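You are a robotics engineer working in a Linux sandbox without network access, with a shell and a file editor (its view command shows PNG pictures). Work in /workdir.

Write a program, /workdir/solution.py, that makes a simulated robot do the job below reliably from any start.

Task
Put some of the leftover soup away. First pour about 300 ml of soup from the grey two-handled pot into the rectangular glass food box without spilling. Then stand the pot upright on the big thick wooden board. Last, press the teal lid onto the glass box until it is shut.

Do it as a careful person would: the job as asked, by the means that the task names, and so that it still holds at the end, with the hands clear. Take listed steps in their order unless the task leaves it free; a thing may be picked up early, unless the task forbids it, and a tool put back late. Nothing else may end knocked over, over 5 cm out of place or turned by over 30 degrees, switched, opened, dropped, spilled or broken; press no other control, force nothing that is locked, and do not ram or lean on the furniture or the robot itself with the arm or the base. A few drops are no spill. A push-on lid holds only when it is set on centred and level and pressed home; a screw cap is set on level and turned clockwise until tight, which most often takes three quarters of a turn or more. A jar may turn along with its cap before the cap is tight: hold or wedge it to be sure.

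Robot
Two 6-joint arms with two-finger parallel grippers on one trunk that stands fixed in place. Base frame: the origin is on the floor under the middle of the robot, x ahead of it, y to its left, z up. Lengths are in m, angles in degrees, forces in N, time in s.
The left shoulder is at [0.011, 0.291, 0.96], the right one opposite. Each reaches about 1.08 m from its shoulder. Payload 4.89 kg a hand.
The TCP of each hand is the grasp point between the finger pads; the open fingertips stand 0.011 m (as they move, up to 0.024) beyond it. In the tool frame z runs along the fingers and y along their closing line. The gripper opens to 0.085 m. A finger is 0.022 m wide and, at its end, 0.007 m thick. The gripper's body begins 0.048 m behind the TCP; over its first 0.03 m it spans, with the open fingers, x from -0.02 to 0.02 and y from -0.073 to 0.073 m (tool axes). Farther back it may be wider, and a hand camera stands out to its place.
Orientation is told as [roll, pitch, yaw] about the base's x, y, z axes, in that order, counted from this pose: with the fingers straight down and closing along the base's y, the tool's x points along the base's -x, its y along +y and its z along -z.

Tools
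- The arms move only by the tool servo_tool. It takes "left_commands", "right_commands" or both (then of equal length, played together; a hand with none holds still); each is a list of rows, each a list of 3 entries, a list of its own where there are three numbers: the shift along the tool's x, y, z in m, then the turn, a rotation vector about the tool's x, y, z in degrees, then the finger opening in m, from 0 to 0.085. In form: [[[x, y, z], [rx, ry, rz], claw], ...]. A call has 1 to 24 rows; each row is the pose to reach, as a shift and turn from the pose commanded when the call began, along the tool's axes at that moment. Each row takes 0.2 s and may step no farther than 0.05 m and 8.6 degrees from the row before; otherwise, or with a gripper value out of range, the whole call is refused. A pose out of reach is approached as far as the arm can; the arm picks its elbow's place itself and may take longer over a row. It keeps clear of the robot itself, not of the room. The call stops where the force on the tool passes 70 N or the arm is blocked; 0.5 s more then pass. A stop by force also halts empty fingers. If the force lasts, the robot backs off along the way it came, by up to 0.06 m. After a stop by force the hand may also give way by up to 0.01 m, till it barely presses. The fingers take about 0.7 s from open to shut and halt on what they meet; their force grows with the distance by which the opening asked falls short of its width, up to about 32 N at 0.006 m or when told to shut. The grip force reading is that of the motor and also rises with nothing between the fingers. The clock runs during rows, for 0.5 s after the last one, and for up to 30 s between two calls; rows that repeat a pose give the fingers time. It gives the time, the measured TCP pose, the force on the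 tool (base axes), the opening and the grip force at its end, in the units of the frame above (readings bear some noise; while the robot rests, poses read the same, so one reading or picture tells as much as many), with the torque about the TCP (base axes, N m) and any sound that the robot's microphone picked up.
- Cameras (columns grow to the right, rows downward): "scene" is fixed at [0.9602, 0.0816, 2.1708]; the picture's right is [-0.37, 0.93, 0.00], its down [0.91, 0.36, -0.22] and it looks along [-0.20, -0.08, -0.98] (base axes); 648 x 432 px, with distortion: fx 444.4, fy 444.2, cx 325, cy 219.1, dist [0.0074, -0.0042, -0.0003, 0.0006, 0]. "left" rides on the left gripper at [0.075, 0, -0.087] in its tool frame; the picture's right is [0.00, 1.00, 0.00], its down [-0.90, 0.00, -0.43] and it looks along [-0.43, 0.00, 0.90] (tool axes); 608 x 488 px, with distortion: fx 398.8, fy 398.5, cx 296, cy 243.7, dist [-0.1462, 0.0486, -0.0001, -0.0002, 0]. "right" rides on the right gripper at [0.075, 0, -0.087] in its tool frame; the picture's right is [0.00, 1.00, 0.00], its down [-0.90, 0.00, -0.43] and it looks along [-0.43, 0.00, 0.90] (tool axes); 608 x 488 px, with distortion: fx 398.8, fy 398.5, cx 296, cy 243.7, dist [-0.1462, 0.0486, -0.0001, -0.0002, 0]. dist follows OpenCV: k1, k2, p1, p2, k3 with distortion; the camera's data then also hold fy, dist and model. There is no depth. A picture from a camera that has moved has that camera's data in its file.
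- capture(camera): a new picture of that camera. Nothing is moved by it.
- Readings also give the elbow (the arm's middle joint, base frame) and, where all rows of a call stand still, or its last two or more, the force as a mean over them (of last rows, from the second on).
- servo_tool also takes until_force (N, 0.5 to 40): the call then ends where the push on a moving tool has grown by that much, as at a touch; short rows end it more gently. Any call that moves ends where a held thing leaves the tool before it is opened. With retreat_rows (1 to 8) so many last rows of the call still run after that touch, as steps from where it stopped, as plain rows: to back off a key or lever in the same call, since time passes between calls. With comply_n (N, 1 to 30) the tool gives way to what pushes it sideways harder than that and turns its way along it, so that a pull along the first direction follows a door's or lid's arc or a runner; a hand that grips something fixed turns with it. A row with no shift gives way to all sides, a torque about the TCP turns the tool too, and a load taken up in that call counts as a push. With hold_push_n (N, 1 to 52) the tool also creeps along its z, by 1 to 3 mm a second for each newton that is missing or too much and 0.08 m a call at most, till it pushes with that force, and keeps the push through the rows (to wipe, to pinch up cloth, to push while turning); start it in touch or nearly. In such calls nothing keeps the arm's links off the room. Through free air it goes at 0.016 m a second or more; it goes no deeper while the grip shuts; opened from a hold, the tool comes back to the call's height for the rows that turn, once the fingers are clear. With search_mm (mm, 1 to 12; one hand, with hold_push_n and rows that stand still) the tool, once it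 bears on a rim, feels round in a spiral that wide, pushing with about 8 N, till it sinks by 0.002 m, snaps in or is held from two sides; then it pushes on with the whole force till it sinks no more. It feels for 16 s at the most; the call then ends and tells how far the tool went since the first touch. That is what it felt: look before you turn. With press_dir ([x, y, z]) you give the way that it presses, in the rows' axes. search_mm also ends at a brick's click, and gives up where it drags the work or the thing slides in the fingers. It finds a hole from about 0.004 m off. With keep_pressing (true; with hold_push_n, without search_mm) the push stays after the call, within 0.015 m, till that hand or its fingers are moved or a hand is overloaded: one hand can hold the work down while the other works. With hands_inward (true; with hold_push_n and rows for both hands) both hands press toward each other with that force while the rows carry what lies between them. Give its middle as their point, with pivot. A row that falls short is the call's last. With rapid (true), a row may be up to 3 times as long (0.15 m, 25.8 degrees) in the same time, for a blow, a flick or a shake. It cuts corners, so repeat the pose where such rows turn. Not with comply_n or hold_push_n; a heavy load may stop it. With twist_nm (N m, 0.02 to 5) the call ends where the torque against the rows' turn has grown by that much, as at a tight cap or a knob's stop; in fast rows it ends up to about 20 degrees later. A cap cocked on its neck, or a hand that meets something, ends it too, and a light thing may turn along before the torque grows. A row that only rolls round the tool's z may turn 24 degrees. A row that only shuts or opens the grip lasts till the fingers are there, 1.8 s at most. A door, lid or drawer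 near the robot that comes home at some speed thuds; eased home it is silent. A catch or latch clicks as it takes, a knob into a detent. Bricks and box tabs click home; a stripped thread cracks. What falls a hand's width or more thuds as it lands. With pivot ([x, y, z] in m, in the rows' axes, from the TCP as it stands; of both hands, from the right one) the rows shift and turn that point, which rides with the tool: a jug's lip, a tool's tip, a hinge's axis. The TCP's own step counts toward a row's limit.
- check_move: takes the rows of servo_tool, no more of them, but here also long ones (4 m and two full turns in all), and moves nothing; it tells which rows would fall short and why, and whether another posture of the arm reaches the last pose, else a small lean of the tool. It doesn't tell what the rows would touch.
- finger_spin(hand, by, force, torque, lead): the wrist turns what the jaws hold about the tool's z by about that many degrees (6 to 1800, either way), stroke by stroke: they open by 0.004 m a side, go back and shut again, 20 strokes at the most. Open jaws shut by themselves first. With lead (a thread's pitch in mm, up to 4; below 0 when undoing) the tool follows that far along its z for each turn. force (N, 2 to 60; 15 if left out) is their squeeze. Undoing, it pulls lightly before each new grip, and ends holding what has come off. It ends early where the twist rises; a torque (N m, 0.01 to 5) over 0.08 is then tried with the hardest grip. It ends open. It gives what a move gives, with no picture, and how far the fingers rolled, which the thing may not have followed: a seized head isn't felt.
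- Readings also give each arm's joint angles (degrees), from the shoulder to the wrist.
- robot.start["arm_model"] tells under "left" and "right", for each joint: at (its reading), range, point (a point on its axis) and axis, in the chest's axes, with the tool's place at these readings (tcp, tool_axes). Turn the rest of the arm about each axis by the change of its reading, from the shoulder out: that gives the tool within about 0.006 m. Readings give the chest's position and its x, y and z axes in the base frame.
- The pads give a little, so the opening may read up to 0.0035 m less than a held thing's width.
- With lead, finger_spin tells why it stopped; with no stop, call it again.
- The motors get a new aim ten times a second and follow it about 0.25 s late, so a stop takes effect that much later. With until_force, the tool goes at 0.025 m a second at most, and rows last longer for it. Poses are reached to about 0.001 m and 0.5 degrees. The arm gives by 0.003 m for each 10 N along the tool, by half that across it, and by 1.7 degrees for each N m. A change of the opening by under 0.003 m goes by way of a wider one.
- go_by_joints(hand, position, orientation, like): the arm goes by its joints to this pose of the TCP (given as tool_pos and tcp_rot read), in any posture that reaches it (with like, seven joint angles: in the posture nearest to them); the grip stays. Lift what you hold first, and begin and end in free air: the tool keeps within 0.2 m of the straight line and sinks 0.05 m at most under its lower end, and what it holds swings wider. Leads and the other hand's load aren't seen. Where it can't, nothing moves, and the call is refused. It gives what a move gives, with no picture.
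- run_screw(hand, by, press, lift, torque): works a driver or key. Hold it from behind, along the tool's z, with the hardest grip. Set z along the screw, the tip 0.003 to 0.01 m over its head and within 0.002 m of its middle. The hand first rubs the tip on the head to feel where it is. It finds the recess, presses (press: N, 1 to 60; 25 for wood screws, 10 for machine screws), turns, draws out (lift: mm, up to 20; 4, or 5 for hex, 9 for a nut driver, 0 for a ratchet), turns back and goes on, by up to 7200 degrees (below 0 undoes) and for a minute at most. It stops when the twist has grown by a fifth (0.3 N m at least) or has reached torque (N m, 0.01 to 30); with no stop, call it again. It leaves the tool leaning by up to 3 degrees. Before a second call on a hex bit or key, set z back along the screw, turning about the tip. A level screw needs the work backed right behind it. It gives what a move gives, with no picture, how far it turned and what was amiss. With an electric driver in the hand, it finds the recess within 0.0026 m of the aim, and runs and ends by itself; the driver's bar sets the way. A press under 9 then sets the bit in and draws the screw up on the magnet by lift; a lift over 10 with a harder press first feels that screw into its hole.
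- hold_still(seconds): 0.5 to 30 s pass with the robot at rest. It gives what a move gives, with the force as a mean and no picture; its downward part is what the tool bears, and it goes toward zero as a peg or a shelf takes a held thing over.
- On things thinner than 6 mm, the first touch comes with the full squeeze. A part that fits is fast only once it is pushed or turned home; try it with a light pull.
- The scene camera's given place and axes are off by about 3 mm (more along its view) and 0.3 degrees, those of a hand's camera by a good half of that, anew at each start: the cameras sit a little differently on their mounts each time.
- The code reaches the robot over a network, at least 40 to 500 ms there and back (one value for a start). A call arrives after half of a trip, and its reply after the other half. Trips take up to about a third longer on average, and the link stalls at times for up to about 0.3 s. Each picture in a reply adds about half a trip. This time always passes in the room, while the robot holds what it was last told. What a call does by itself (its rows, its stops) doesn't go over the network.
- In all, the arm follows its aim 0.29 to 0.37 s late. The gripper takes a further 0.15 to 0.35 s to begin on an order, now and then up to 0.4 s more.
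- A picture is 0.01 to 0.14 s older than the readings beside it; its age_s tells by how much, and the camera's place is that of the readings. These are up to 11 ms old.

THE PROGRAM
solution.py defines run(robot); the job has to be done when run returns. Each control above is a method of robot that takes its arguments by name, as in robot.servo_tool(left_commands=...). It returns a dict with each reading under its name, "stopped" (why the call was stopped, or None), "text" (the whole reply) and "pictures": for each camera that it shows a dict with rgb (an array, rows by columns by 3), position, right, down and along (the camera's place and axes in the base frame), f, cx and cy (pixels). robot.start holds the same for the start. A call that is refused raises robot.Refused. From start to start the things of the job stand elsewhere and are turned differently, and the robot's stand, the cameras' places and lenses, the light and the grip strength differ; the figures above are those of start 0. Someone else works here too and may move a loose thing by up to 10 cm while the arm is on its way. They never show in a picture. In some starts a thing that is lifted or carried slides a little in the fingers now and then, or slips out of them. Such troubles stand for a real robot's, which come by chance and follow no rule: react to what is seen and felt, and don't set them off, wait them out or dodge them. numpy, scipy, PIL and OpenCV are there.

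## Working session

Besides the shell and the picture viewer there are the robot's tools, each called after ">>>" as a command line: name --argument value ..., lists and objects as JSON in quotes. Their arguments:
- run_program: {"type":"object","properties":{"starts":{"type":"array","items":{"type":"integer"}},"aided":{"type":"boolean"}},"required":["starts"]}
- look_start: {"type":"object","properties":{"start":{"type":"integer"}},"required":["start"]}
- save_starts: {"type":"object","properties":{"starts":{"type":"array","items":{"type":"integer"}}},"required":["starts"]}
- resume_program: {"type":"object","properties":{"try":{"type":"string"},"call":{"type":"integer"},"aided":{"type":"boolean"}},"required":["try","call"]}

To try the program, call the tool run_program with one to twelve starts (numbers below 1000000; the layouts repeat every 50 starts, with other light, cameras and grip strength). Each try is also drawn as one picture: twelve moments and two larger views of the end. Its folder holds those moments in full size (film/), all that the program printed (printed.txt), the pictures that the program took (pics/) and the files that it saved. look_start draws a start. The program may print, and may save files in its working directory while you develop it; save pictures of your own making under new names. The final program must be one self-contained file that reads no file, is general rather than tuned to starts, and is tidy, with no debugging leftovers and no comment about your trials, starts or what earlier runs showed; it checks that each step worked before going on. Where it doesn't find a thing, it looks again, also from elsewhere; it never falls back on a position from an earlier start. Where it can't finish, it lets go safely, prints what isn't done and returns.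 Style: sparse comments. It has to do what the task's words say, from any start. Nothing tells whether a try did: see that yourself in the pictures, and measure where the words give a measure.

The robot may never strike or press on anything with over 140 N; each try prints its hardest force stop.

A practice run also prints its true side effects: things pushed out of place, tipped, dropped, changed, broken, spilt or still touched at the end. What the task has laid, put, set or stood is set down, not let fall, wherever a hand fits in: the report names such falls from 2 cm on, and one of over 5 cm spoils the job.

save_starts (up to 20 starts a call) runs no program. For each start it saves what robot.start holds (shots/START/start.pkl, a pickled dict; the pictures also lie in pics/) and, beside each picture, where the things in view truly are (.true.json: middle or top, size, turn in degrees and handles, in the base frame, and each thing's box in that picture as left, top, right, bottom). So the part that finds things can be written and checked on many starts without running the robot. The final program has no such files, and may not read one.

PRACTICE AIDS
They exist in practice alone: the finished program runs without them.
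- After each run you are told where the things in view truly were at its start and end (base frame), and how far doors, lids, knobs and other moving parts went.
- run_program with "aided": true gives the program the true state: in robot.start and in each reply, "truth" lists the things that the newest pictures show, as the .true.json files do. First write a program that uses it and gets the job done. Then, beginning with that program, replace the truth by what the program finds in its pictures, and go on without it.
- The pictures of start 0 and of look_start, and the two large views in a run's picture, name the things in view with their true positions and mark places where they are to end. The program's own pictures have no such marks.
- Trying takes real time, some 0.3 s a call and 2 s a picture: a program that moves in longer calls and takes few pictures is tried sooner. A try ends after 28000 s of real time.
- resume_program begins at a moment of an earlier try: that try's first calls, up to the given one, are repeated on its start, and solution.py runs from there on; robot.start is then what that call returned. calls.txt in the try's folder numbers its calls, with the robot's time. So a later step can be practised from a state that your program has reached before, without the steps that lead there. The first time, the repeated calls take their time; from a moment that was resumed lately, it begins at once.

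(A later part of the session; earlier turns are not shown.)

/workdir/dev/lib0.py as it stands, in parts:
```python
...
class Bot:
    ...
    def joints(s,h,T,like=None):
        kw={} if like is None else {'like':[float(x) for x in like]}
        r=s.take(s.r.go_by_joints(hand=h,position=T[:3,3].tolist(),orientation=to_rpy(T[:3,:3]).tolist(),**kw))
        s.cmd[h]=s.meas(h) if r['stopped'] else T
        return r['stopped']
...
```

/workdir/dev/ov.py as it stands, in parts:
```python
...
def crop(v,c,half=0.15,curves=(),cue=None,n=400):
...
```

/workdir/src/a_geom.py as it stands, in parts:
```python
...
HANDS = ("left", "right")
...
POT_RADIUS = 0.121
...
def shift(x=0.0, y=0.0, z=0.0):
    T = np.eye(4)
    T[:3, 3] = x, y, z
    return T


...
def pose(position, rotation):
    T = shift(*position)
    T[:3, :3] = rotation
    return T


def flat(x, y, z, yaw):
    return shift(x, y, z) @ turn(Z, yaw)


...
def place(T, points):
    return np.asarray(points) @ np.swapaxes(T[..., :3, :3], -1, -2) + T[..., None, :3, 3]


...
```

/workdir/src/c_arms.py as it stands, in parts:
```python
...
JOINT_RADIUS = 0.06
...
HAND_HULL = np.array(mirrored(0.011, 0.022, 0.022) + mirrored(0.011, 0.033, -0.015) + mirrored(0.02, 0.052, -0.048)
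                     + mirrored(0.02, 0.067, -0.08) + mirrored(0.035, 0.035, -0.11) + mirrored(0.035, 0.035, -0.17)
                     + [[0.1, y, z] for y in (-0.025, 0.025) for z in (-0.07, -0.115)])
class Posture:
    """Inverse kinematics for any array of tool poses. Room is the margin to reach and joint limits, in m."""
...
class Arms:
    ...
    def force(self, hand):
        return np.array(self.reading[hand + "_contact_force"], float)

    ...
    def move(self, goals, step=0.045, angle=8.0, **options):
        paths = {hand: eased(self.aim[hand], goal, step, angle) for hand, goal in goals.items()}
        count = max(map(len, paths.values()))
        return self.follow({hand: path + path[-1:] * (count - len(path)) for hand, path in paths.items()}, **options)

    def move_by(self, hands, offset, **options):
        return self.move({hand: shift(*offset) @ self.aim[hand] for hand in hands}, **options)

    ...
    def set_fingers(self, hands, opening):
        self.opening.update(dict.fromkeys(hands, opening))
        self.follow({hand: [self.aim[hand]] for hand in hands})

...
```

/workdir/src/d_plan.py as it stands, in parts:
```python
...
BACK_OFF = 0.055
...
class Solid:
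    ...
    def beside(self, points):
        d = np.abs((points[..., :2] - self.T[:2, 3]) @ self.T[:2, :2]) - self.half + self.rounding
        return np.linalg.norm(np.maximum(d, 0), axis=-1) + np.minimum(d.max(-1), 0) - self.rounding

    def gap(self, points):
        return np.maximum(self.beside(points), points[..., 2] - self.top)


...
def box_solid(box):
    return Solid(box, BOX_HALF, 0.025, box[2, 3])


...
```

>>> run_program --starts '[607,603,604,619,612,614,621,635,602,618,629,628]'

```text
start 607: the program ran to its end; ended at 530 s after 205 calls; force stops 0; side effects: none; picture: runs/029_start607/film.png
truly, at the start (base frame, m): enamel pot middle [0.678, -0.08, 0.969], turned 180.0 degrees; glass food box middle [0.72, 0.167, 0.95], turned -87.0 degrees; pastry board middle [0.778, -0.441, 0.93], turned 95.0 degrees
truly, at the end (base frame, m): enamel pot middle [0.784, -0.427, 0.999], turned -61.0 degrees; glass food box middle [0.72, 0.167, 0.95], turned -87.0 degrees; pastry board middle [0.778, -0.441, 0.93], turned 95.0 degrees
truly, parts that move: hand soap pump slides from 0 (shut) to 14 (open) mm: -0 at the start, -0 to -0 on the way, -0 at the end
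Done, with about 303 ml in the box.

start 603: the program ran to its end; ended at 492 s after 189 calls; force stops 0; side effects: none; picture: runs/029_start603/film.png
truly, at the start (base frame, m): enamel pot middle [0.758, -0.08, 0.969], turned 180.0 degrees; glass food box middle [0.921, 0.199, 0.95], turned 67.0 degrees; pastry board middle [0.958, -0.446, 0.92], turned 180.0 degrees; box lid middle [0.62, 0.4, 0.925], turned 180.0 degrees
truly, at the end (base frame, m): enamel pot middle [0.896, -0.406, 0.989], turned -81.0 degrees; glass food box middle [0.921, 0.199, 0.95], turned 67.0 degrees; pastry board middle [0.958, -0.446, 0.92], turned 180.0 degrees
Done, with about 289 ml in the box.

start 604: the program ran to its end; ended at 454 s after 171 calls; force stops 0; side effects: none; picture: runs/029_start604/film.png
truly, at the start (base frame, m): enamel pot middle [0.799, -0.064, 0.969], turned -26.0 degrees; glass food box middle [0.866, 0.288, 0.95], turned 56.0 degrees; pastry board middle [0.95, -0.446, 0.92], turned 180.0 degrees
truly, at the end (base frame, m): enamel pot middle [0.898, -0.412, 0.989], turned -80.0 degrees; glass food box middle [0.866, 0.288, 0.95], turned 56.0 degrees; pastry board middle [0.95, -0.446, 0.92], turned 180.0 degrees
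Done, with about 296 ml in the box.

start 619: the program ran to its end; ended at 564 s after 184 calls; force stops 0; side effects: none; picture: runs/029_start619/film.png
truly, at the start (base frame, m): enamel pot middle [0.903, -0.035, 0.969], turned 1.0 degrees; glass food box middle [0.855, 0.203, 0.95], turned 159.0 degrees; pastry board middle [0.921, -0.396, 0.93], turned 180.0 degrees
truly, at the end (base frame, m): enamel pot middle [0.903, -0.399, 1.0], turned 110.0 degrees; glass food box middle [0.855, 0.203, 0.95], turned 159.0 degrees; pastry board middle [0.921, -0.396, 0.93], turned 180.0 degrees
Done, with about 296 ml in the box.

start 612: the program ran to its end; ended at 474 s after 173 calls; force stops 0; side effects: none; picture: runs/029_start612/film.png
truly, at the start (base frame, m): enamel pot middle [0.72, -0.06, 0.969], turned 180.0 degrees; glass food box middle [0.771, 0.194, 0.95], turned 43.0 degrees; pastry board middle [0.92, -0.426, 0.92], turned 180.0 degrees
truly, at the end (base frame, m): enamel pot middle [0.888, -0.42, 0.989], turned -80.0 degrees; glass food box middle [0.771, 0.194, 0.95], turned 43.0 degrees; pastry board middle [0.92, -0.426, 0.92], turned 180.0 degrees
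truly, parts that move: hand soap pump slides from 0 (shut) to 14 (open) mm: -0 at the start, -0 to -0 on the way, -0 at the end
Done, with about 298 ml in the box.

start 614: the program ran to its end; ended at 495 s after 175 calls; force stops 0; side effects: none; picture: runs/029_start614/film.png
truly, at the start (base frame, m): enamel pot middle [0.79, -0.135, 0.969], turned -152.0 degrees; glass food box middle [0.756, 0.162, 0.95], turned 13.0 degrees; pastry board middle [0.92, -0.529, 0.92], turned -180.0 degrees; box lid middle [0.62, 0.35, 0.925], turned -180.0 degrees
truly, at the end (base frame, m): enamel pot middle [0.837, -0.47, 0.989], turned -80.0 degrees; glass food box middle [0.756, 0.162, 0.95], turned 13.0 degrees; pastry board middle [0.92, -0.529, 0.92], turned 180.0 degrees
truly, parts that move: hand soap pump slides from 0 (shut) to 14 (open) mm: -0 at the start, -0 to -0 on the way, -0 at the end
Done, with about 299 ml in the box.

start 621: the program ran to its end; ended at 472 s after 175 calls; force stops 0; side effects: none; picture: runs/029_start621/film.png
truly, at the start (base frame, m): enamel pot middle [0.817, -0.07, 0.969], turned -180.0 degrees; glass food box middle [0.802, 0.154, 0.95], turned 172.0 degrees; pastry board middle [0.938, -0.496, 0.92], turned 180.0 degrees; box lid middle [0.62, 0.35, 0.925], turned 180.0 degrees
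truly, at the end (base frame, m): enamel pot middle [0.855, -0.445, 0.989], turned -80.0 degrees; glass food box middle [0.802, 0.154, 0.95], turned 172.0 degrees; pastry board middle [0.938, -0.496, 0.92], turned 180.0 degrees
Done, with about 295 ml in the box.

start 635: the program ran to its end; ended at 474 s after 168 calls; force stops 0; side effects: none; picture: runs/029_start635/film.png
truly, at the start (base frame, m): enamel pot middle [0.714, -0.124, 0.969], turned 9.0 degrees; glass food box middle [0.66, 0.176, 0.95], turned -10.0 degrees; pastry board middle [0.951, -0.496, 0.92], turned 180.0 degrees; box lid middle [0.62, 0.35, 0.925], turned 180.0 degrees
truly, at the end (base frame, m): enamel pot middle [0.873, -0.444, 0.989], turned 99.0 degrees; glass food box middle [0.66, 0.176, 0.95], turned -10.0 degrees; pastry board middle [0.951, -0.496, 0.92], turned 180.0 degrees; box lid middle [0.66, 0.176, 0.978], turned 170.0 degrees
Done, with about 299 ml in the box.

start 602: the program ran to its end; ended at 503 s after 196 calls; force stops 0; side effects: none; picture: runs/029_start602/film.png
truly, at the start (base frame, m): enamel pot middle [0.689, -0.08, 0.969], turned 180.0 degrees; glass food box middle [0.699, 0.185, 0.95], turned 11.0 degrees; pastry board middle [0.851, -0.414, 0.93], turned 179.0 degrees; box lid middle [0.62, 0.4, 0.925], turned 180.0 degrees
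truly, at the end (base frame, m): enamel pot middle [0.865, -0.415, 1.0], turned 99.0 degrees; glass food box middle [0.699, 0.185, 0.95], turned 11.0 degrees; pastry board middle [0.851, -0.414, 0.93], turned 179.0 degrees
Done, with about 288 ml in the box.

start 618: the program ran to its end; ended at 498 s after 190 calls; force stops 0; side effects: none; picture: runs/029_start618/film.png
truly, at the start (base frame, m): enamel pot middle [0.806, -0.038, 0.969], turned -171.0 degrees; glass food box middle [0.734, 0.25, 0.95], turned -12.0 degrees; pastry board middle [0.921, -0.425, 0.93], turned 1.0 degrees; box lid middle [0.67, 0.45, 0.925], turned 180.0 degrees
truly, at the end (base frame, m): enamel pot middle [0.902, -0.42, 1.0], turned 100.0 degrees; glass food box middle [0.734, 0.25, 0.95], turned -12.0 degrees; pastry board middle [0.921, -0.425, 0.93], turned 1.0 degrees
Done, with about 300 ml in the box.

start 629: the program ran to its end; ended at 553 s after 194 calls; force stops 0; side effects: none; picture: runs/029_start629/film.png
truly, at the start (base frame, m): enamel pot middle [0.678, -0.08, 0.969], turned 180.0 degrees; glass food box middle [0.728, 0.165, 0.95], turned 5.0 degrees; pastry board middle [0.878, -0.446, 0.93], turned 180.0 degrees; box lid middle [0.62, 0.4, 0.925], turned 180.0 degrees
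truly, at the end (base frame, m): enamel pot middle [0.865, -0.441, 0.999], turned 99.0 degrees; glass food box middle [0.728, 0.165, 0.95], turned 5.0 degrees; pastry board middle [0.878, -0.446, 0.93], turned 180.0 degrees
Done, with about 295 ml in the box.

start 628: the program ran to its end; ended at 522 s after 186 calls; force stops 0; side effects: none; picture: runs/029_start628/film.png
truly, at the start (base frame, m): enamel pot middle [0.881, -0.123, 0.969], turned -9.0 degrees; glass food box middle [0.859, 0.27, 0.95], turned -10.0 degrees; pastry board middle [0.958, -0.496, 0.92], turned 180.0 degrees; box lid middle [0.62, 0.35, 0.925], turned 180.0 degrees
truly, at the end (base frame, m): enamel pot middle [0.876, -0.436, 0.989], turned -80.0 degrees; glass food box middle [0.859, 0.27, 0.95], turned -10.0 degrees; pastry board middle [0.958, -0.496, 0.92], turned 180.0 degrees
truly, parts that move: hand soap pump slides from 0 (shut) to 14 (open) mm: -0 at the start, -0 to -0 on the way, -0 at the end
Done, with about 305 ml in the box.
```

```bash
cd /workdir && md5sum solution.py && ls runs/029_start607 runs/029_start607/film && cat > dev/ends.py <<'EOF'
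import sys,glob
from PIL import Image, ImageDraw
ds=sorted(glob.glob('runs/%s_start*'%sys.argv[1]))
W,H=450,300
out=Image.new('RGB',(4*W,((len(ds)+3)//4)*H))
for i,d in enumerate(ds):
    im=Image.open(d+'/film.png').convert('RGB').crop((20,600,620,1000)).resize((W,H),Image.LANCZOS)
    ImageDraw.Draw(im).text((4,4),d.split('start')[-1],fill=(255,255,0))
    out.paste(im,((i%4)*W,(i//4)*H))
out.save('dev/ends_%s.png'%sys.argv[1])
EOF
python3 dev/ends.py 029; tail -n 6 runs/029_start607/calls.txt | cut -c1-220
```

```text
221fda8060f78cfb68056c7e4330f8f9  solution.py
runs/029_start607:
calls.txt
film
film.png
pics
printed.txt
solution.py

runs/029_start607/film:
00_0s.png
01_23s.png
02_45s.png
03_78s.png
04_121s.png
05_168s.png
06_212s.png
07_306s.png
08_406s.png
09_471s.png
10_482s.png
11_530s.png
200 517.1 s servo_tool
201 520.8 s servo_tool
202 522.4 s servo_tool
203 523.9 s servo_tool
204 525.1 s servo_tool
205 529.8 s servo_tool
```

View /workdir/dev/ends_029.png

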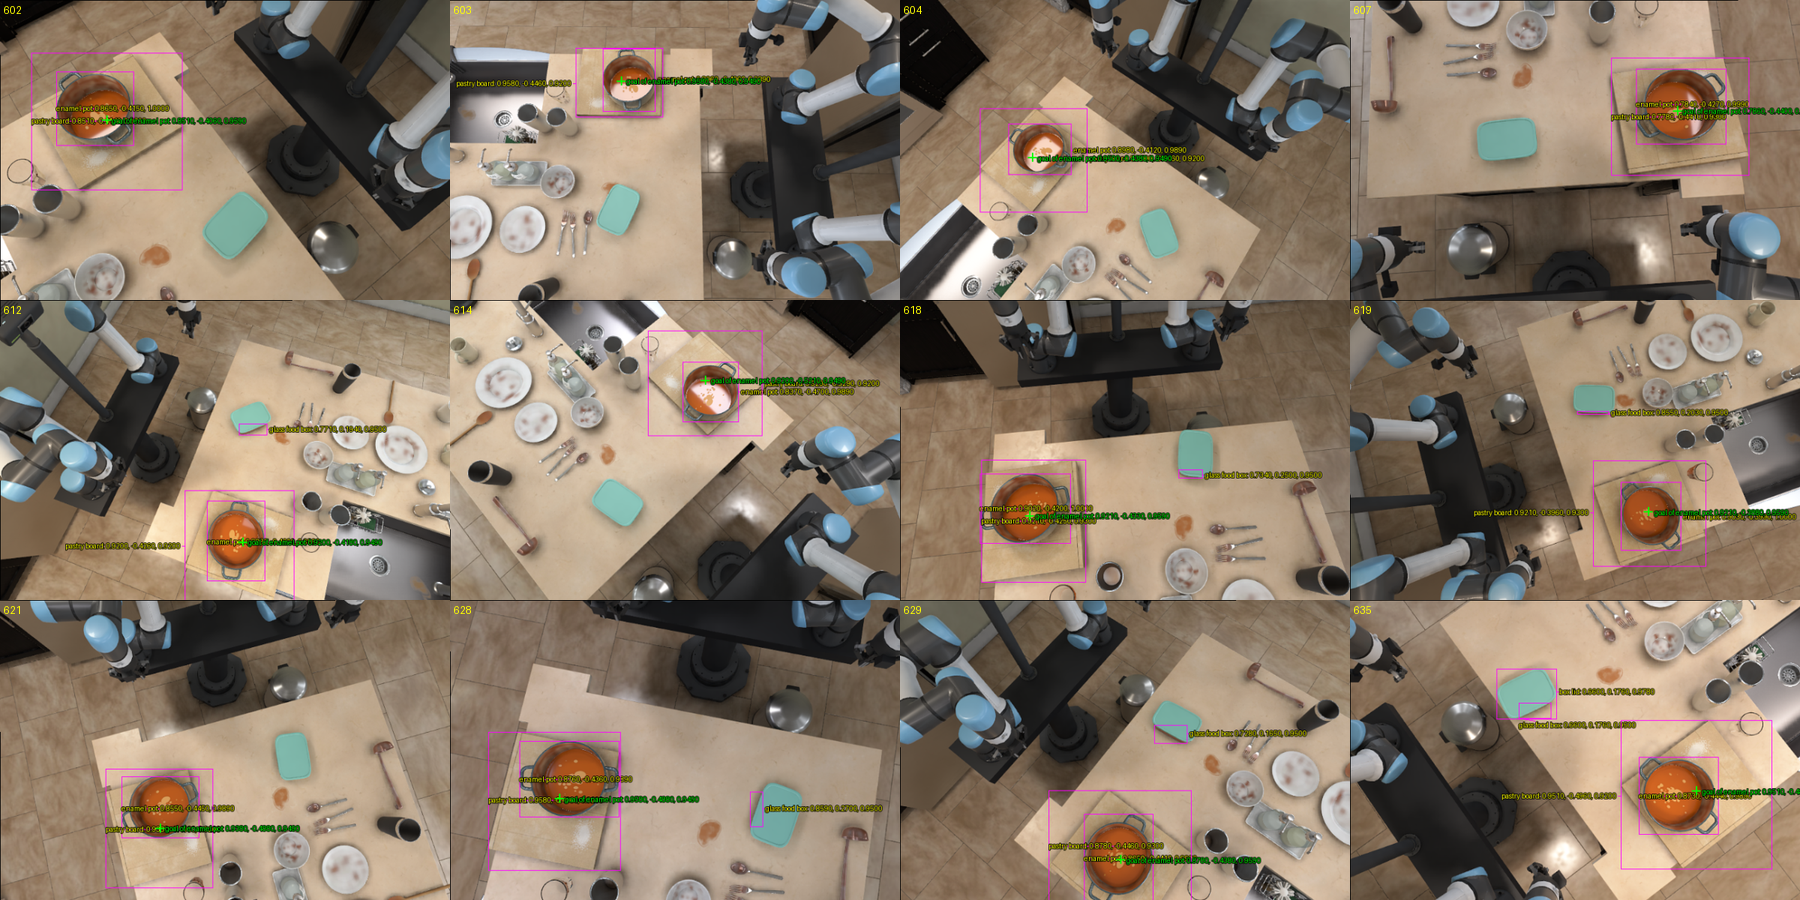

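>>> run_program --starts '[40,41,42,43,44,45,46,47,48,49]'

```text
start 40: the program ran to its end; ended at 536 s after 209 calls; force stops 0; side effects: none; picture: runs/030_start40/film.png
truly, at the start (base frame, m): enamel pot middle [0.711, -0.091, 0.969], turned 172.0 degrees; glass food box middle [0.761, 0.169, 0.95], turned -95.0 degrees; pastry board middle [0.869, -0.437, 0.93], turned 180.0 degrees; box lid middle [0.62, 0.4, 0.925], turned 180.0 degrees
truly, at the end (base frame, m): enamel pot middle [0.861, -0.433, 0.999], turned 100.0 degrees; glass food box middle [0.841, 0.147, 0.95], turned -102.0 degrees; pastry board middle [0.869, -0.438, 0.93], turned 180.0 degrees
Done, with about 293 ml in the box.

start 41: the program ran to its end; ended at 447 s after 177 calls; force stops 0; side effects: none; picture: runs/030_start41/film.png
truly, at the start (base frame, m): enamel pot middle [0.697, 0.017, 0.969], turned -175.0 degrees; glass food box middle [0.634, 0.25, 0.95], turned 180.0 degrees; pastry board middle [0.799, -0.387, 0.93], turned -101.0 degrees
truly, at the end (base frame, m): enamel pot middle [0.794, -0.407, 1.0], turned -61.0 degrees; glass food box middle [0.634, 0.25, 0.95], turned 180.0 degrees; pastry board middle [0.799, -0.387, 0.93], turned -101.0 degrees; box lid middle [0.634, 0.25, 0.978], turned 180.0 degrees
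truly, parts that move: hand soap pump slides from 0 (shut) to 14 (open) mm: -0 at the start, -0 to -0 on the way, -0 at the end
Done, with about 293 ml in the box.

start 42: the program ran to its end; ended at 416 s after 152 calls; force stops 0; side effects: none; picture: runs/030_start42/film.png
truly, at the start (base frame, m): enamel pot middle [0.858, -0.058, 0.969], turned -94.0 degrees; glass food box middle [0.901, 0.25, 0.95], turned -157.0 degrees; pastry board middle [1.004, -0.446, 0.92], turned 180.0 degrees
truly, at the end (base frame, m): enamel pot middle [0.911, -0.389, 0.989], turned -80.0 degrees; glass food box middle [0.901, 0.25, 0.95], turned -157.0 degrees; pastry board middle [1.004, -0.446, 0.92], turned 180.0 degrees
Done, with about 304 ml in the box.

start 43: the program ran to its end; ended at 505 s after 187 calls; force stops 0; side effects: none; picture: runs/030_start43/film.png
truly, at the start (base frame, m): enamel pot middle [0.725, -0.071, 0.969], turned -15.0 degrees; glass food box middle [0.82, 0.216, 0.95], turned -17.0 degrees; pastry board middle [0.892, -0.446, 0.931], turned -180.0 degrees; box lid middle [0.62, 0.4, 0.925], turned -180.0 degrees
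truly, at the end (base frame, m): enamel pot middle [0.872, -0.447, 1.0], turned -81.0 degrees; glass food box middle [0.82, 0.216, 0.95], turned -17.0 degrees; pastry board middle [0.891, -0.445, 0.93], turned 180.0 degrees
Done, with about 310 ml in the box.

start 44: the program ran to its end; ended at 521 s after 194 calls; force stops 0; side effects: none; picture: runs/030_start44/film.png
truly, at the start (base frame, m): enamel pot middle [0.72, -0.161, 0.969], turned 180.0 degrees; glass food box middle [0.658, 0.082, 0.95], turned 165.0 degrees; pastry board middle [0.92, -0.527, 0.92], turned 180.0 degrees
truly, at the end (base frame, m): enamel pot middle [0.853, -0.444, 0.989], turned -81.0 degrees; glass food box middle [0.658, 0.082, 0.95], turned 165.0 degrees; pastry board middle [0.92, -0.527, 0.92], turned 180.0 degrees
truly, parts that move: hand soap pump slides from 0 (shut) to 14 (open) mm: -0 at the start, -0 to -0 on the way, -0 at the end
Done, with about 301 ml in the box.

start 45: the program ran to its end; ended at 459 s after 173 calls; force stops 0; side effects: none; picture: runs/030_start45/film.png
truly, at the start (base frame, m): enamel pot middle [0.72, -0.112, 0.969], turned 180.0 degrees; glass food box middle [0.731, 0.12, 0.95], turned 176.0 degrees; pastry board middle [0.92, -0.478, 0.92], turned 180.0 degrees
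truly, at the end (base frame, m): enamel pot middle [0.859, -0.447, 0.989], turned -80.0 degrees; glass food box middle [0.731, 0.12, 0.95], turned 176.0 degrees; pastry board middle [0.92, -0.478, 0.92], turned 180.0 degrees
truly, parts that move: hand soap pump slides from 0 (shut) to 14 (open) mm: -0 at the start, -0 to -0 on the way, -0 at the end
Done, with about 300 ml in the box.

start 46: the program ran to its end; ended at 518 s after 180 calls; force stops 0; side effects: none; picture: runs/030_start46/film.png
truly, at the start (base frame, m): enamel pot middle [0.713, -0.048, 0.969], turned -164.0 degrees; glass food box middle [0.83, 0.205, 0.95], turned -5.0 degrees; pastry board middle [0.882, -0.446, 0.931], turned -180.0 degrees; box lid middle [0.62, 0.4, 0.925], turned 180.0 degrees
truly, at the end (base frame, m): enamel pot middle [0.857, -0.445, 1.0], turned 102.0 degrees; glass food box middle [0.83, 0.205, 0.95], turned -5.0 degrees; pastry board middle [0.881, -0.446, 0.93], turned 180.0 degrees
Done, with about 310 ml in the box.

start 47: the program ran to its end; ended at 581 s after 185 calls; force stops 0; side effects: none; picture: runs/030_start47/film.png
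truly, at the start (base frame, m): enamel pot middle [0.744, -0.132, 0.969], turned -5.0 degrees; glass food box middle [0.841, 0.197, 0.95], turned 92.0 degrees; pastry board middle [0.92, -0.482, 0.92], turned 180.0 degrees
truly, at the end (base frame, m): enamel pot middle [0.865, -0.442, 0.989], turned -80.0 degrees; glass food box middle [0.841, 0.197, 0.95], turned 92.0 degrees; pastry board middle [0.92, -0.482, 0.92], turned 180.0 degrees
Done, with about 306 ml in the box.

start 48: the program ran to its end; ended at 461 s after 177 calls; force stops 0; side effects: none; picture: runs/030_start48/film.png
truly, at the start (base frame, m): enamel pot middle [0.72, -0.06, 0.969], turned 180.0 degrees; glass food box middle [0.676, 0.176, 0.95], turned -161.0 degrees; pastry board middle [0.92, -0.427, 0.92], turned 180.0 degrees; box lid middle [0.62, 0.45, 0.925], turned 180.0 degrees
truly, at the end (base frame, m): enamel pot middle [0.892, -0.417, 0.989], turned -71.0 degrees; glass food box middle [0.676, 0.176, 0.95], turned -161.0 degrees; pastry board middle [0.92, -0.427, 0.92], turned 180.0 degrees; box lid middle [0.676, 0.176, 0.978], turned -161.0 degrees
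truly, parts that move: hand soap pump slides from 0 (shut) to 14 (open) mm: -0 at the start, -0 to -0 on the way, -0 at the end
Done, with about 288 ml in the box.

start 49: the program ran to its end; ended at 547 s after 201 calls; force stops 0; side effects: none; picture: runs/030_start49/film.png
truly, at the start (base frame, m): enamel pot middle [0.673, -0.08, 0.969], turned 180.0 degrees; glass food box middle [0.698, 0.199, 0.95], turned -20.0 degrees; pastry board middle [0.873, -0.446, 0.93], turned 180.0 degrees; box lid middle [0.62, 0.4, 0.925], turned 180.0 degrees
truly, at the end (base frame, m): enamel pot middle [0.858, -0.441, 0.999], turned 100.0 degrees; glass food box middle [0.754, 0.185, 0.95], turned -20.0 degrees; pastry board middle [0.873, -0.446, 0.93], turned 180.0 degrees
Done, with about 299 ml in the box.
```

```bash
cd /workdir && md5sum solution.py runs/030_start40/solution.py && python3 dev/ends.py 030 && for s in 40 49; do ls runs/030_start$s/film runs/030_start$s/pics | tr '\n' ' '; echo; grep -v -E "servo_tool|hold_still" runs/030_start$s/calls.txt | tr '\n' ';'; echo; done
```

```text
221fda8060f78cfb68056c7e4330f8f9  solution.py
221fda8060f78cfb68056c7e4330f8f9  runs/030_start40/solution.py
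runs/030_start40/film: 00_0s.png 01_27s.png 02_63s.png 03_83s.png 04_127s.png 05_177s.png 06_226s.png 07_323s.png 08_443s.png 09_471s.png 10_489s.png 11_536s.png  runs/030_start40/pics: 000_left.json 000_left.png 000_right.json 000_right.png 000_scene.json 000_scene.png 003_left.json 003_left.png 004_right.json 004_right.png 005_scene.json 005_scene.png 011_left.json 011_left.png 012_scene.json 012_scene.png 027_left.json 027_left.png 028_right.json 028_right.png 029_scene.json 029_scene.png 033_left.json 033_left.png 034_right.json 034_right.png 035_scene.json 035_scene.png 038_left.json 038_left.png 039_right.json 039_right.png 040_scene.json 040_scene.png 078_left.json 078_left.png 079_right.json 079_right.png 080_scene.json 080_scene.png 087_scene.json 087_scene.png 093_left.json 093_left.png 094_right.json 094_right.png 096_scene.json 096_scene.png 162_scene.json 162_scene.png 206_scene.json 206_scene.png 209_left.json 209_left.png 210_scene.json 210_scene.png 212_left.json 212_left.png 213_scene.json 213_scene.png 215_left.json 215_left.png 217_scene.json 217_scene.png 219_scene.json 219_scene.png 223_scene.json 223_scene.png 227_left.json 227_left.png 229_scene.json 229_scene.png 237_left.json 237_left.png 
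3 4.7 s capture;4 4.9 s capture;5 5.1 s capture;9 16.4 s capture;10 16.5 s capture;21 46.1 s capture;22 46.2 s capture;23 46.4 s capture;26 56.0 s capture;27 56.2 s capture;28 56.4 s capture;30 63.1 s capture;31 63.3 s capture;32 63.5 s capture;58 155.5 s capture;59 155.7 s capture;60 155.9 s capture;65 177.5 s capture;70 198.1 s capture;71 198.2 s capture;72 198.4 s capture;127 398.5 s capture;169 461.2 s capture;172 466.4 s capture;173 468.1 s capture;175 470.6 s capture;176 470.8 s capture;178 473.7 s capture;180 478.9 s capture;182 481.7 s capture;186 489.3 s capture;187 492.5 s go_by_joints;189 495.1 s capture;191 497.7 s capture;198 515.1 s go_by_joints;199 515.2 s capture;
runs/030_start49/film: 00_0s.png 01_23s.png 02_59s.png 03_94s.png 04_138s.png 05_184s.png 06_220s.png 07_314s.png 08_434s.png 09_482s.png 10_502s.png 11_547s.png  runs/030_start49/pics: 000_left.json 000_left.png 000_right.json 000_right.png 000_scene.json 000_scene.png 003_left.json 003_left.png 005_right.json 005_right.png 006_scene.json 006_scene.png 012_left.json 012_left.png 013_scene.json 013_scene.png 028_left.json 028_left.png 029_right.json 029_right.png 030_scene.json 030_scene.png 034_left.json 034_left.png 035_right.json 035_right.png 036_scene.json 036_scene.png 039_left.json 039_left.png 040_right.json 040_right.png 041_scene.json 041_scene.png 079_left.json 079_left.png 080_right.json 080_right.png 081_scene.json 081_scene.png 088_scene.json 088_scene.png 094_left.json 094_left.png 095_right.json 095_right.png 097_scene.json 097_scene.png 163_scene.json 163_scene.png 203_scene.json 203_scene.png 205_left.json 205_left.png 206_scene.json 206_scene.png 208_left.json 208_left.png 209_scene.json 209_scene.png 211_left.json 211_left.png 213_scene.json 213_scene.png 215_scene.json 215_scene.png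 219_scene.json 219_scene.png 221_left.json 221_left.png 223_scene.json 223_scene.png 231_left.json 231_left.png 
3 5.2 s capture;4 5.5 s capture;5 5.8 s capture;9 16.9 s capture;10 17.2 s capture;21 47.4 s capture;22 47.7 s capture;23 48.0 s capture;26 58.5 s capture;27 58.8 s capture;28 59.0 s capture;30 65.8 s capture;31 66.1 s capture;32 66.4 s capture;58 160.1 s capture;59 160.4 s capture;60 160.7 s capture;65 183.8 s capture;70 205.8 s capture;71 206.0 s capture;72 206.3 s capture;127 411.4 s capture;165 472.9 s capture;167 476.8 s capture;168 478.9 s capture;170 481.4 s capture;171 481.6 s capture;173 484.8 s capture;174 490.9 s go_by_joints;175 491.0 s capture;177 494.0 s capture;181 501.9 s capture;183 505.1 s capture;185 507.9 s capture;192 525.5 s go_by_joints;193 525.6 s capture;
```

View /workdir/dev/ends_030.png

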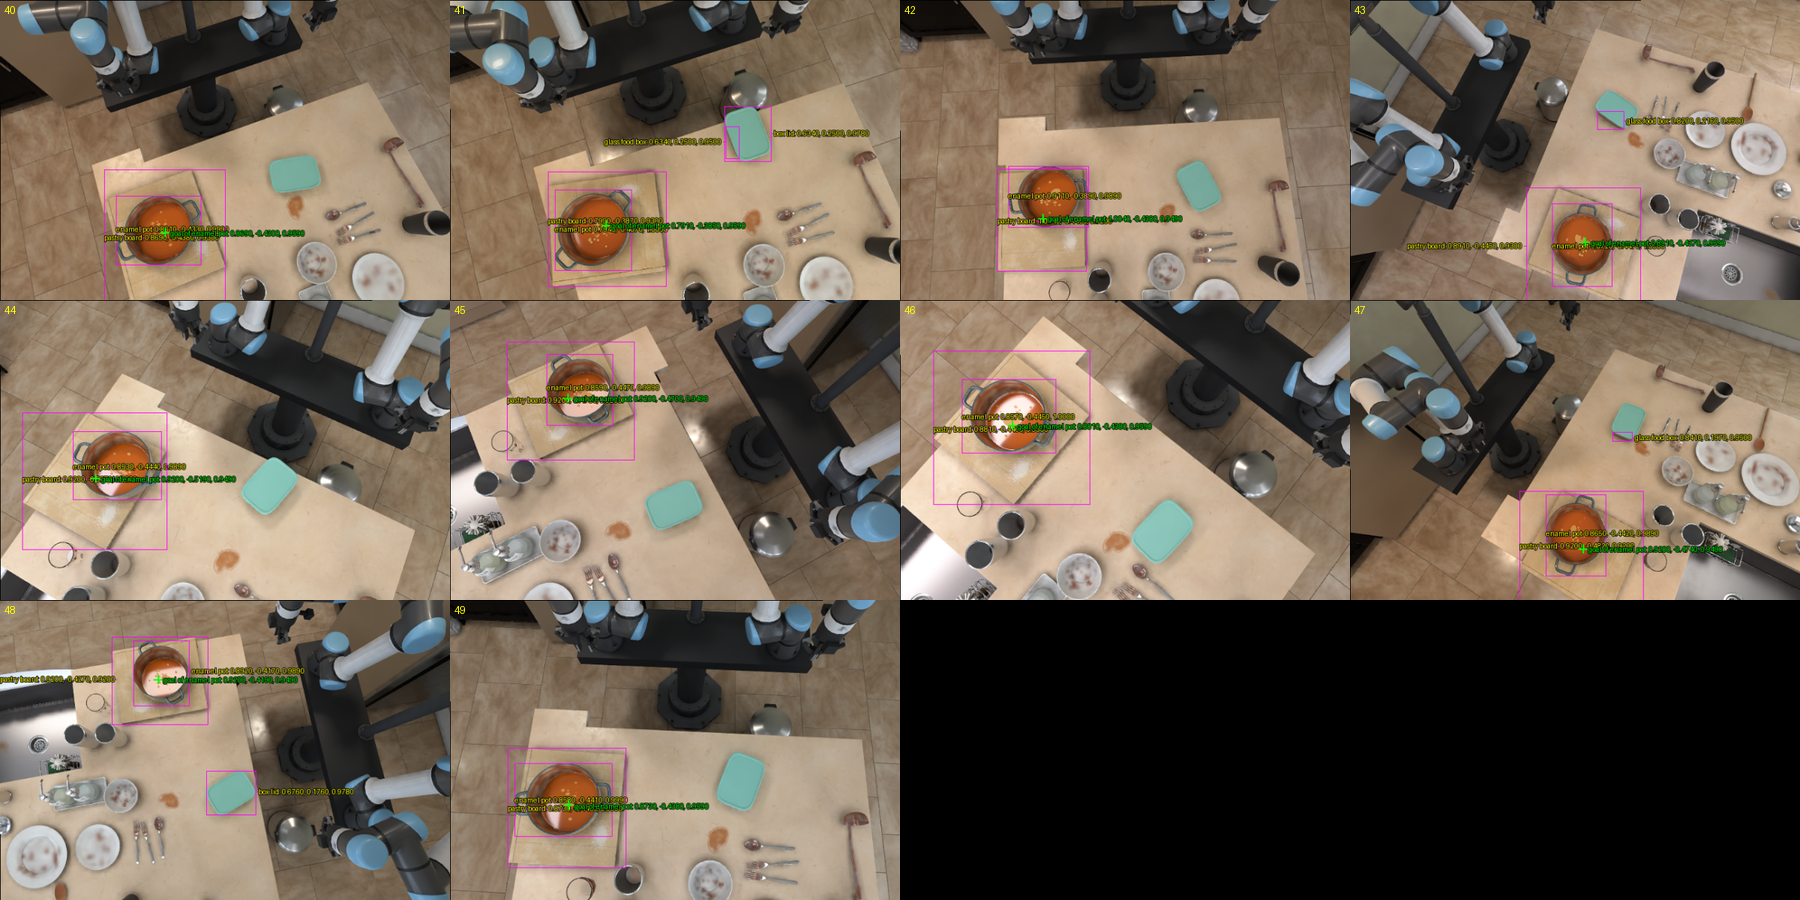

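View /workdir/runs/030_start40/film.png

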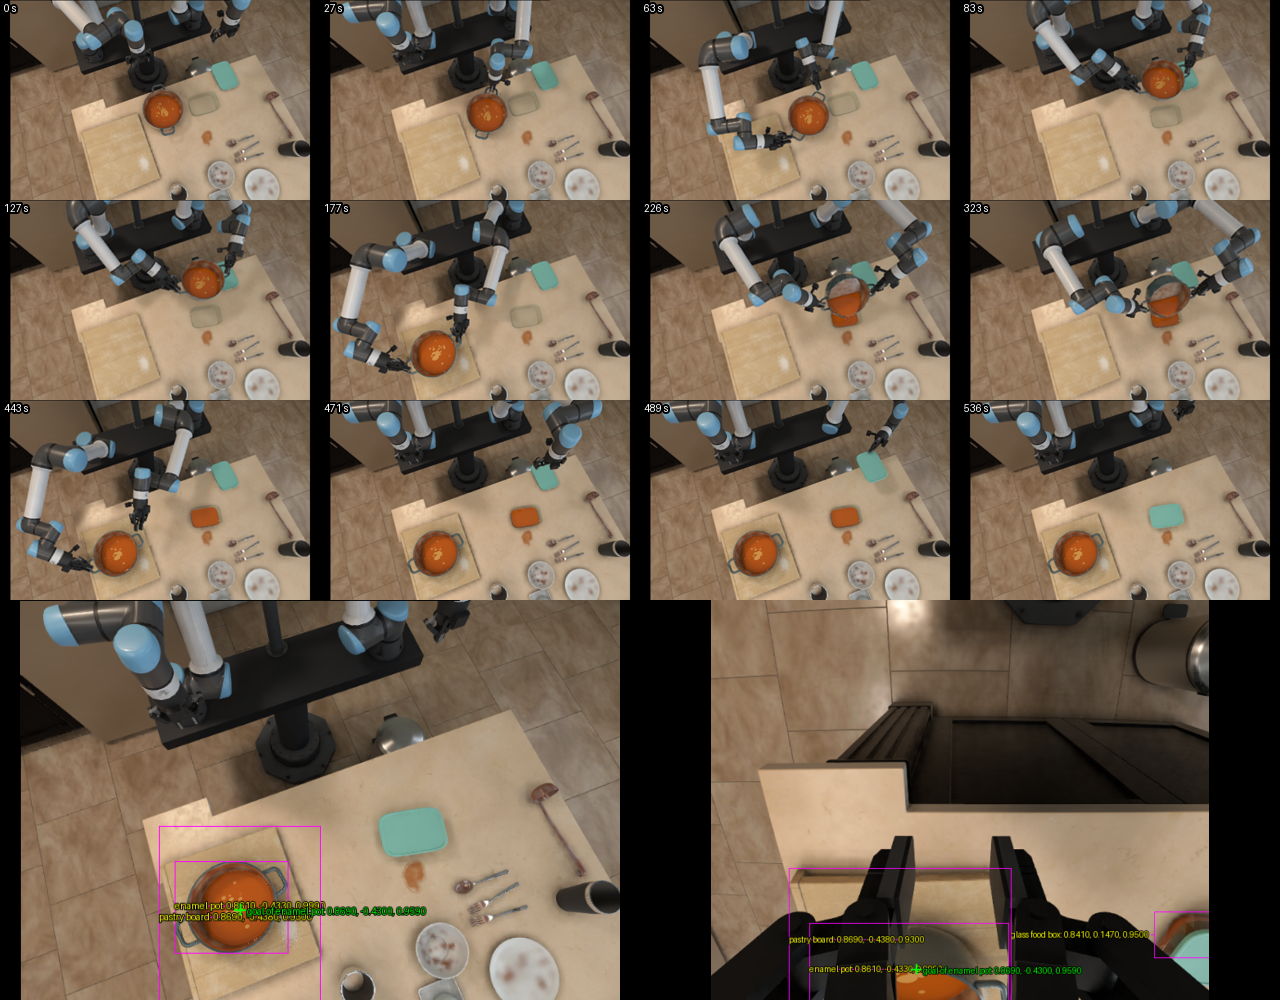

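View /workdir/runs/030_start49/film.png

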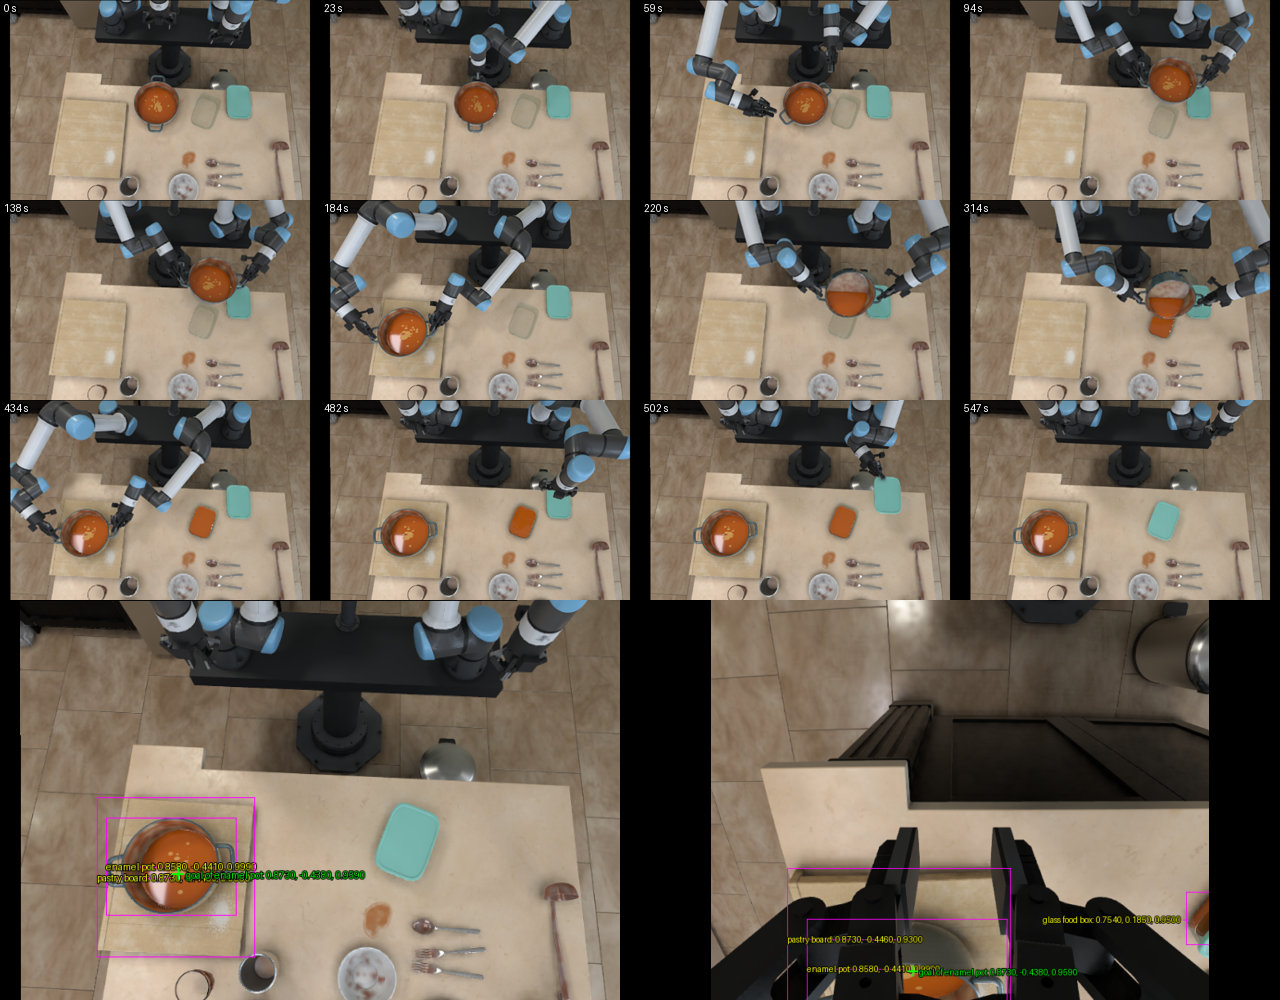

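```bash
cd /workdir && cp solution.py final_solution.py && for s in 40 49; do sed -n '28,40p' runs/030_start$s/calls.txt | tr '\n' ';'; echo; done
cat > solution.py <<'EOF'
def run(robot):
    r = robot.hold_still(seconds=0.5)
    print({k: r[k] for k in r if k.endswith(("tool_pos", "mean force", "grip_width"))})
    for t in robot.capture(camera="scene")["truth"]:
        if t["name"] in ("glass food box", "enamel pot"):
            print(t["name"], t["centre"], t["yaw"], t["foot_top_z"])
EOF
```

```text
28 56.4 s capture;29 63.0 s servo_tool;30 63.1 s capture;31 63.3 s capture;32 63.5 s capture;33 67.0 s servo_tool;34 68.6 s servo_tool;35 73.0 s servo_tool;36 78.1 s servo_tool;37 83.3 s servo_tool;38 86.9 s hold_still;39 90.5 s hold_still;40 94.1 s hold_still;
28 59.0 s capture;29 65.6 s servo_tool;30 65.8 s capture;31 66.1 s capture;32 66.4 s capture;33 70.2 s servo_tool;34 71.6 s servo_tool;35 76.1 s servo_tool;36 81.3 s servo_tool;37 86.5 s servo_tool;38 90.2 s hold_still;39 93.8 s hold_still;40 97.5 s hold_still;
```

>>> resume_program --try "030_start49" --call 35 --aided true

```text
start 49: the program ran to its end; ended at 78 s after 2 calls; force stops 0; side effects: pot is still touched; picture: runs/031_start49/film.png
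truly, at the start (base frame, m): enamel pot middle [0.673, -0.08, 0.969], turned 180.0 degrees; glass food box middle [0.698, 0.199, 0.95], turned -20.0 degrees; pastry board middle [0.873, -0.446, 0.93], turned 180.0 degrees; box lid middle [0.62, 0.4, 0.925], turned 180.0 degrees
truly, at the end (base frame, m): enamel pot middle [0.677, -0.027, 1.093], turned 130.0 degrees; glass food box middle [0.754, 0.185, 0.95], turned -20.0 degrees; pastry board middle [0.873, -0.446, 0.93], turned 180.0 degrees; steel tumbler middle [1.103, -0.185, 1.006], turned 180.0 degrees; box lid middle [0.62, 0.4, 0.925], turned 180.0 degrees; cereal bowl middle [1.113, 0.08, 0.954], turned 180.0 degrees
{'left_tool_pos': [0.5746, 0.0935, 1.1319], 'left_mean force': [-4.85, 5.42, -15.98], 'left_grip_width': 0.0114, 'right_tool_pos': [0.7774, -0.1461, 1.1311], 'right_mean force': [4.66, -5.66, -15.39], 'right_grip_width': 0.0117}
enamel pot [0.677, -0.027, 1.093] 130.0 [1.043, 1.144]
glass food box [0.754, 0.185, 0.95] -20.0 [0.92, 0.979]
```

>>> resume_program --try "030_start40" --call 35 --aided true

```text
start 40: the program ran to its end; ended at 74 s after 2 calls; force stops 0; side effects: pot is still touched; picture: runs/032_start40/film.png
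truly, at the start (base frame, m): enamel pot middle [0.711, -0.091, 0.969], turned 172.0 degrees; glass food box middle [0.761, 0.169, 0.95], turned -95.0 degrees; pastry board middle [0.869, -0.437, 0.93], turned 180.0 degrees; box lid middle [0.62, 0.4, 0.925], turned 180.0 degrees
truly, at the end (base frame, m): enamel pot middle [0.761, -0.07, 1.089], turned 130.0 degrees; glass food box middle [0.841, 0.147, 0.95], turned -102.0 degrees; pastry board middle [0.869, -0.437, 0.93], turned 180.0 degrees; steel tumbler middle [1.174, -0.185, 1.006], turned 180.0 degrees; box lid middle [0.62, 0.4, 0.925], turned 180.0 degrees
{'left_tool_pos': [0.6613, 0.0508, 1.1324], 'left_mean force': [-11.76, 13.74, -15.58], 'left_grip_width': 0.0115, 'right_tool_pos': [0.8677, -0.1963, 1.1311], 'right_mean force': [11.69, -14.06, -15.94], 'right_grip_width': 0.0128}
enamel pot [0.761, -0.07, 1.089] 130.0 [1.034, 1.144]
glass food box [0.841, 0.147, 0.95] -102.0 [0.92, 0.979]
```

```bash
cd /workdir && cat src/[a-d]_*.py > solution.py && cat >> solution.py <<'EOF'


def run(robot):
    arms = Arms(robot)
    arms.opening.update(dict.fromkeys(HANDS, 0.03))
    def report(tag):
        t = {t["name"]: t for t in robot.capture(camera="scene")["truth"]}
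        b = t["glass food box"]; solid = box_solid(flat(*b["centre"][:2], 0.979, b["yaw"]))
        T = arms.pose("left"); p = t["enamel pot"]
        print(tag, "t %.1f" % arms.reading["clock"], "box", b["centre"], b["yaw"], "hand gap %.3f" % solid.gap(place(T, HAND_HULL)).min(),
              "wrist gap %.3f" % (solid.gap(Posture("left", T).joints[1:4]).min() - JOINT_RADIUS),
              "pot gap %.3f" % (solid.beside(np.array(p["centre"])) - POT_RADIUS), "F", arms.force("left"))
    report("before")
    for k in range(4):
        arms.move({h: arms.aim[h] @ shift(z=BACK_OFF / 4) for h in HANDS}, step=0.01, until_force=8); report("approach")
    arms.set_fingers(HANDS, 0.0); report("shut")
    for k in range(4):
        arms.move_by(HANDS, 0.033 * Z, step=0.012); report("lift")
EOF
```

```text
(no output)
```

>>> resume_program --try "030_start49" --call 32 --aided true

```text
start 49: the program ran to its end; ended at 84 s after 19 calls; force stops 0; side effects: pot is still touched; picture: runs/033_start49/film.png
truly, at the start (base frame, m): enamel pot middle [0.673, -0.08, 0.969], turned 180.0 degrees; glass food box middle [0.698, 0.199, 0.95], turned -20.0 degrees; pastry board middle [0.873, -0.446, 0.93], turned 180.0 degrees; box lid middle [0.62, 0.4, 0.925], turned 180.0 degrees
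truly, at the end (base frame, m): enamel pot middle [0.677, -0.026, 1.101], turned 130.0 degrees; glass food box middle [0.754, 0.185, 0.95], turned -20.0 degrees; pastry board middle [0.873, -0.446, 0.93], turned 180.0 degrees; steel tumbler middle [1.103, -0.185, 1.006], turned 180.0 degrees; box lid middle [0.62, 0.4, 0.925], turned 180.0 degrees; cereal bowl middle [1.113, 0.08, 0.954], turned 180.0 degrees
before t 66.4 box [0.698, 0.199, 0.95] -20.0 hand gap 0.083 wrist gap 0.191 pot gap 0.036 F [-0.6 -0.3 -0.1]
approach t 68.2 box [0.754, 0.185, 0.95] -20.0 hand gap 0.108 wrist gap 0.239 pot gap 0.042 F [ 0.4  0.3 -0.3]
approach t 70.0 box [0.754, 0.185, 0.95] -20.0 hand gap 0.097 wrist gap 0.229 pot gap 0.042 F [-0.3 -0.2  0.1]
approach t 71.7 box [0.754, 0.185, 0.95] -20.0 hand gap 0.087 wrist gap 0.218 pot gap 0.042 F [ 0.6 -0.4  0.8]
approach t 73.5 box [0.754, 0.185, 0.95] -20.0 hand gap 0.077 wrist gap 0.208 pot gap 0.042 F [ 0.6 -0.6  0.4]
shut t 75.2 box [0.754, 0.185, 0.95] -20.0 hand gap 0.079 wrist gap 0.209 pot gap 0.042 F [-0.8 -4.6  3.1]
lift t 77.3 box [0.754, 0.185, 0.95] -20.0 hand gap 0.076 wrist gap 0.207 pot gap 0.038 F [  0.6  -1.1 -15.7]
lift t 79.4 box [0.754, 0.185, 0.95] -20.0 hand gap 0.077 wrist gap 0.207 pot gap 0.038 F [  2.   -2.  -17.1]
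lift t 81.5 box [0.754, 0.185, 0.95] -20.0 hand gap 0.096 wrist gap 0.208 pot gap 0.037 F [  2.3  -3.1 -16.5]
lift t 83.5 box [0.754, 0.185, 0.95] -20.0 hand gap 0.128 wrist gap 0.207 pot gap 0.037 F [  1.2  -2.3 -16. ]
```

>>> resume_program --try "030_start40" --call 32 --aided true

```text
start 40: the program ran to its end; ended at 80 s after 19 calls; force stops 0; side effects: pot is still touched; picture: runs/034_start40/film.png
truly, at the start (base frame, m): enamel pot middle [0.711, -0.091, 0.969], turned 172.0 degrees; glass food box middle [0.761, 0.169, 0.95], turned -95.0 degrees; pastry board middle [0.869, -0.437, 0.93], turned 180.0 degrees; box lid middle [0.62, 0.4, 0.925], turned 180.0 degrees
truly, at the end (base frame, m): enamel pot middle [0.758, -0.065, 1.092], turned 130.0 degrees; glass food box middle [0.841, 0.147, 0.95], turned -102.0 degrees; pastry board middle [0.869, -0.437, 0.93], turned 180.0 degrees; steel tumbler middle [1.174, -0.185, 1.006], turned 180.0 degrees; box lid middle [0.62, 0.4, 0.925], turned 180.0 degrees
before t 63.5 box [0.761, 0.169, 0.95] -95.0 hand gap 0.066 wrist gap 0.205 pot gap 0.024 F [ 0.  0. -1.]
approach t 65.2 box [0.761, 0.169, 0.95] -95.0 hand gap 0.058 wrist gap 0.195 pot gap 0.024 F [ 0.4 -0.6 -0.1]
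approach t 66.8 box [0.761, 0.169, 0.95] -95.0 hand gap 0.046 wrist gap 0.185 pot gap 0.024 F [ 0.9 -0.2 -1.8]
approach t 68.4 box [0.761, 0.169, 0.95] -95.0 hand gap 0.035 wrist gap 0.174 pot gap 0.024 F [1.  0.5 0.7]
approach t 70.1 box [0.841, 0.147, 0.95] -102.0 hand gap 0.075 wrist gap 0.243 pot gap 0.015 F [-0.6  0.5 -0.5]
shut t 71.8 box [0.841, 0.147, 0.95] -102.0 hand gap 0.075 wrist gap 0.243 pot gap 0.014 F [ 0.5 -3.7  0.8]
lift t 73.7 box [0.841, 0.147, 0.95] -102.0 hand gap 0.077 wrist gap 0.248 pot gap 0.007 F [-13.5  14.7 -15.2]
lift t 75.7 box [0.841, 0.147, 0.95] -102.0 hand gap 0.091 wrist gap 0.248 pot gap 0.007 F [-14.8  14.1 -15.4]
lift t 77.6 box [0.841, 0.147, 0.95] -102.0 hand gap 0.097 wrist gap 0.247 pot gap 0.008 F [-14.9  16.3 -15.1]
lift t 79.5 box [0.841, 0.147, 0.95] -102.0 hand gap 0.129 wrist gap 0.247 pot gap 0.007 F [-12.7  12.6 -15.2]
```

```bash
cd /workdir && cp final_solution.py solution.py && md5sum solution.py
```

```text
221fda8060f78cfb68056c7e4330f8f9  solution.py
```

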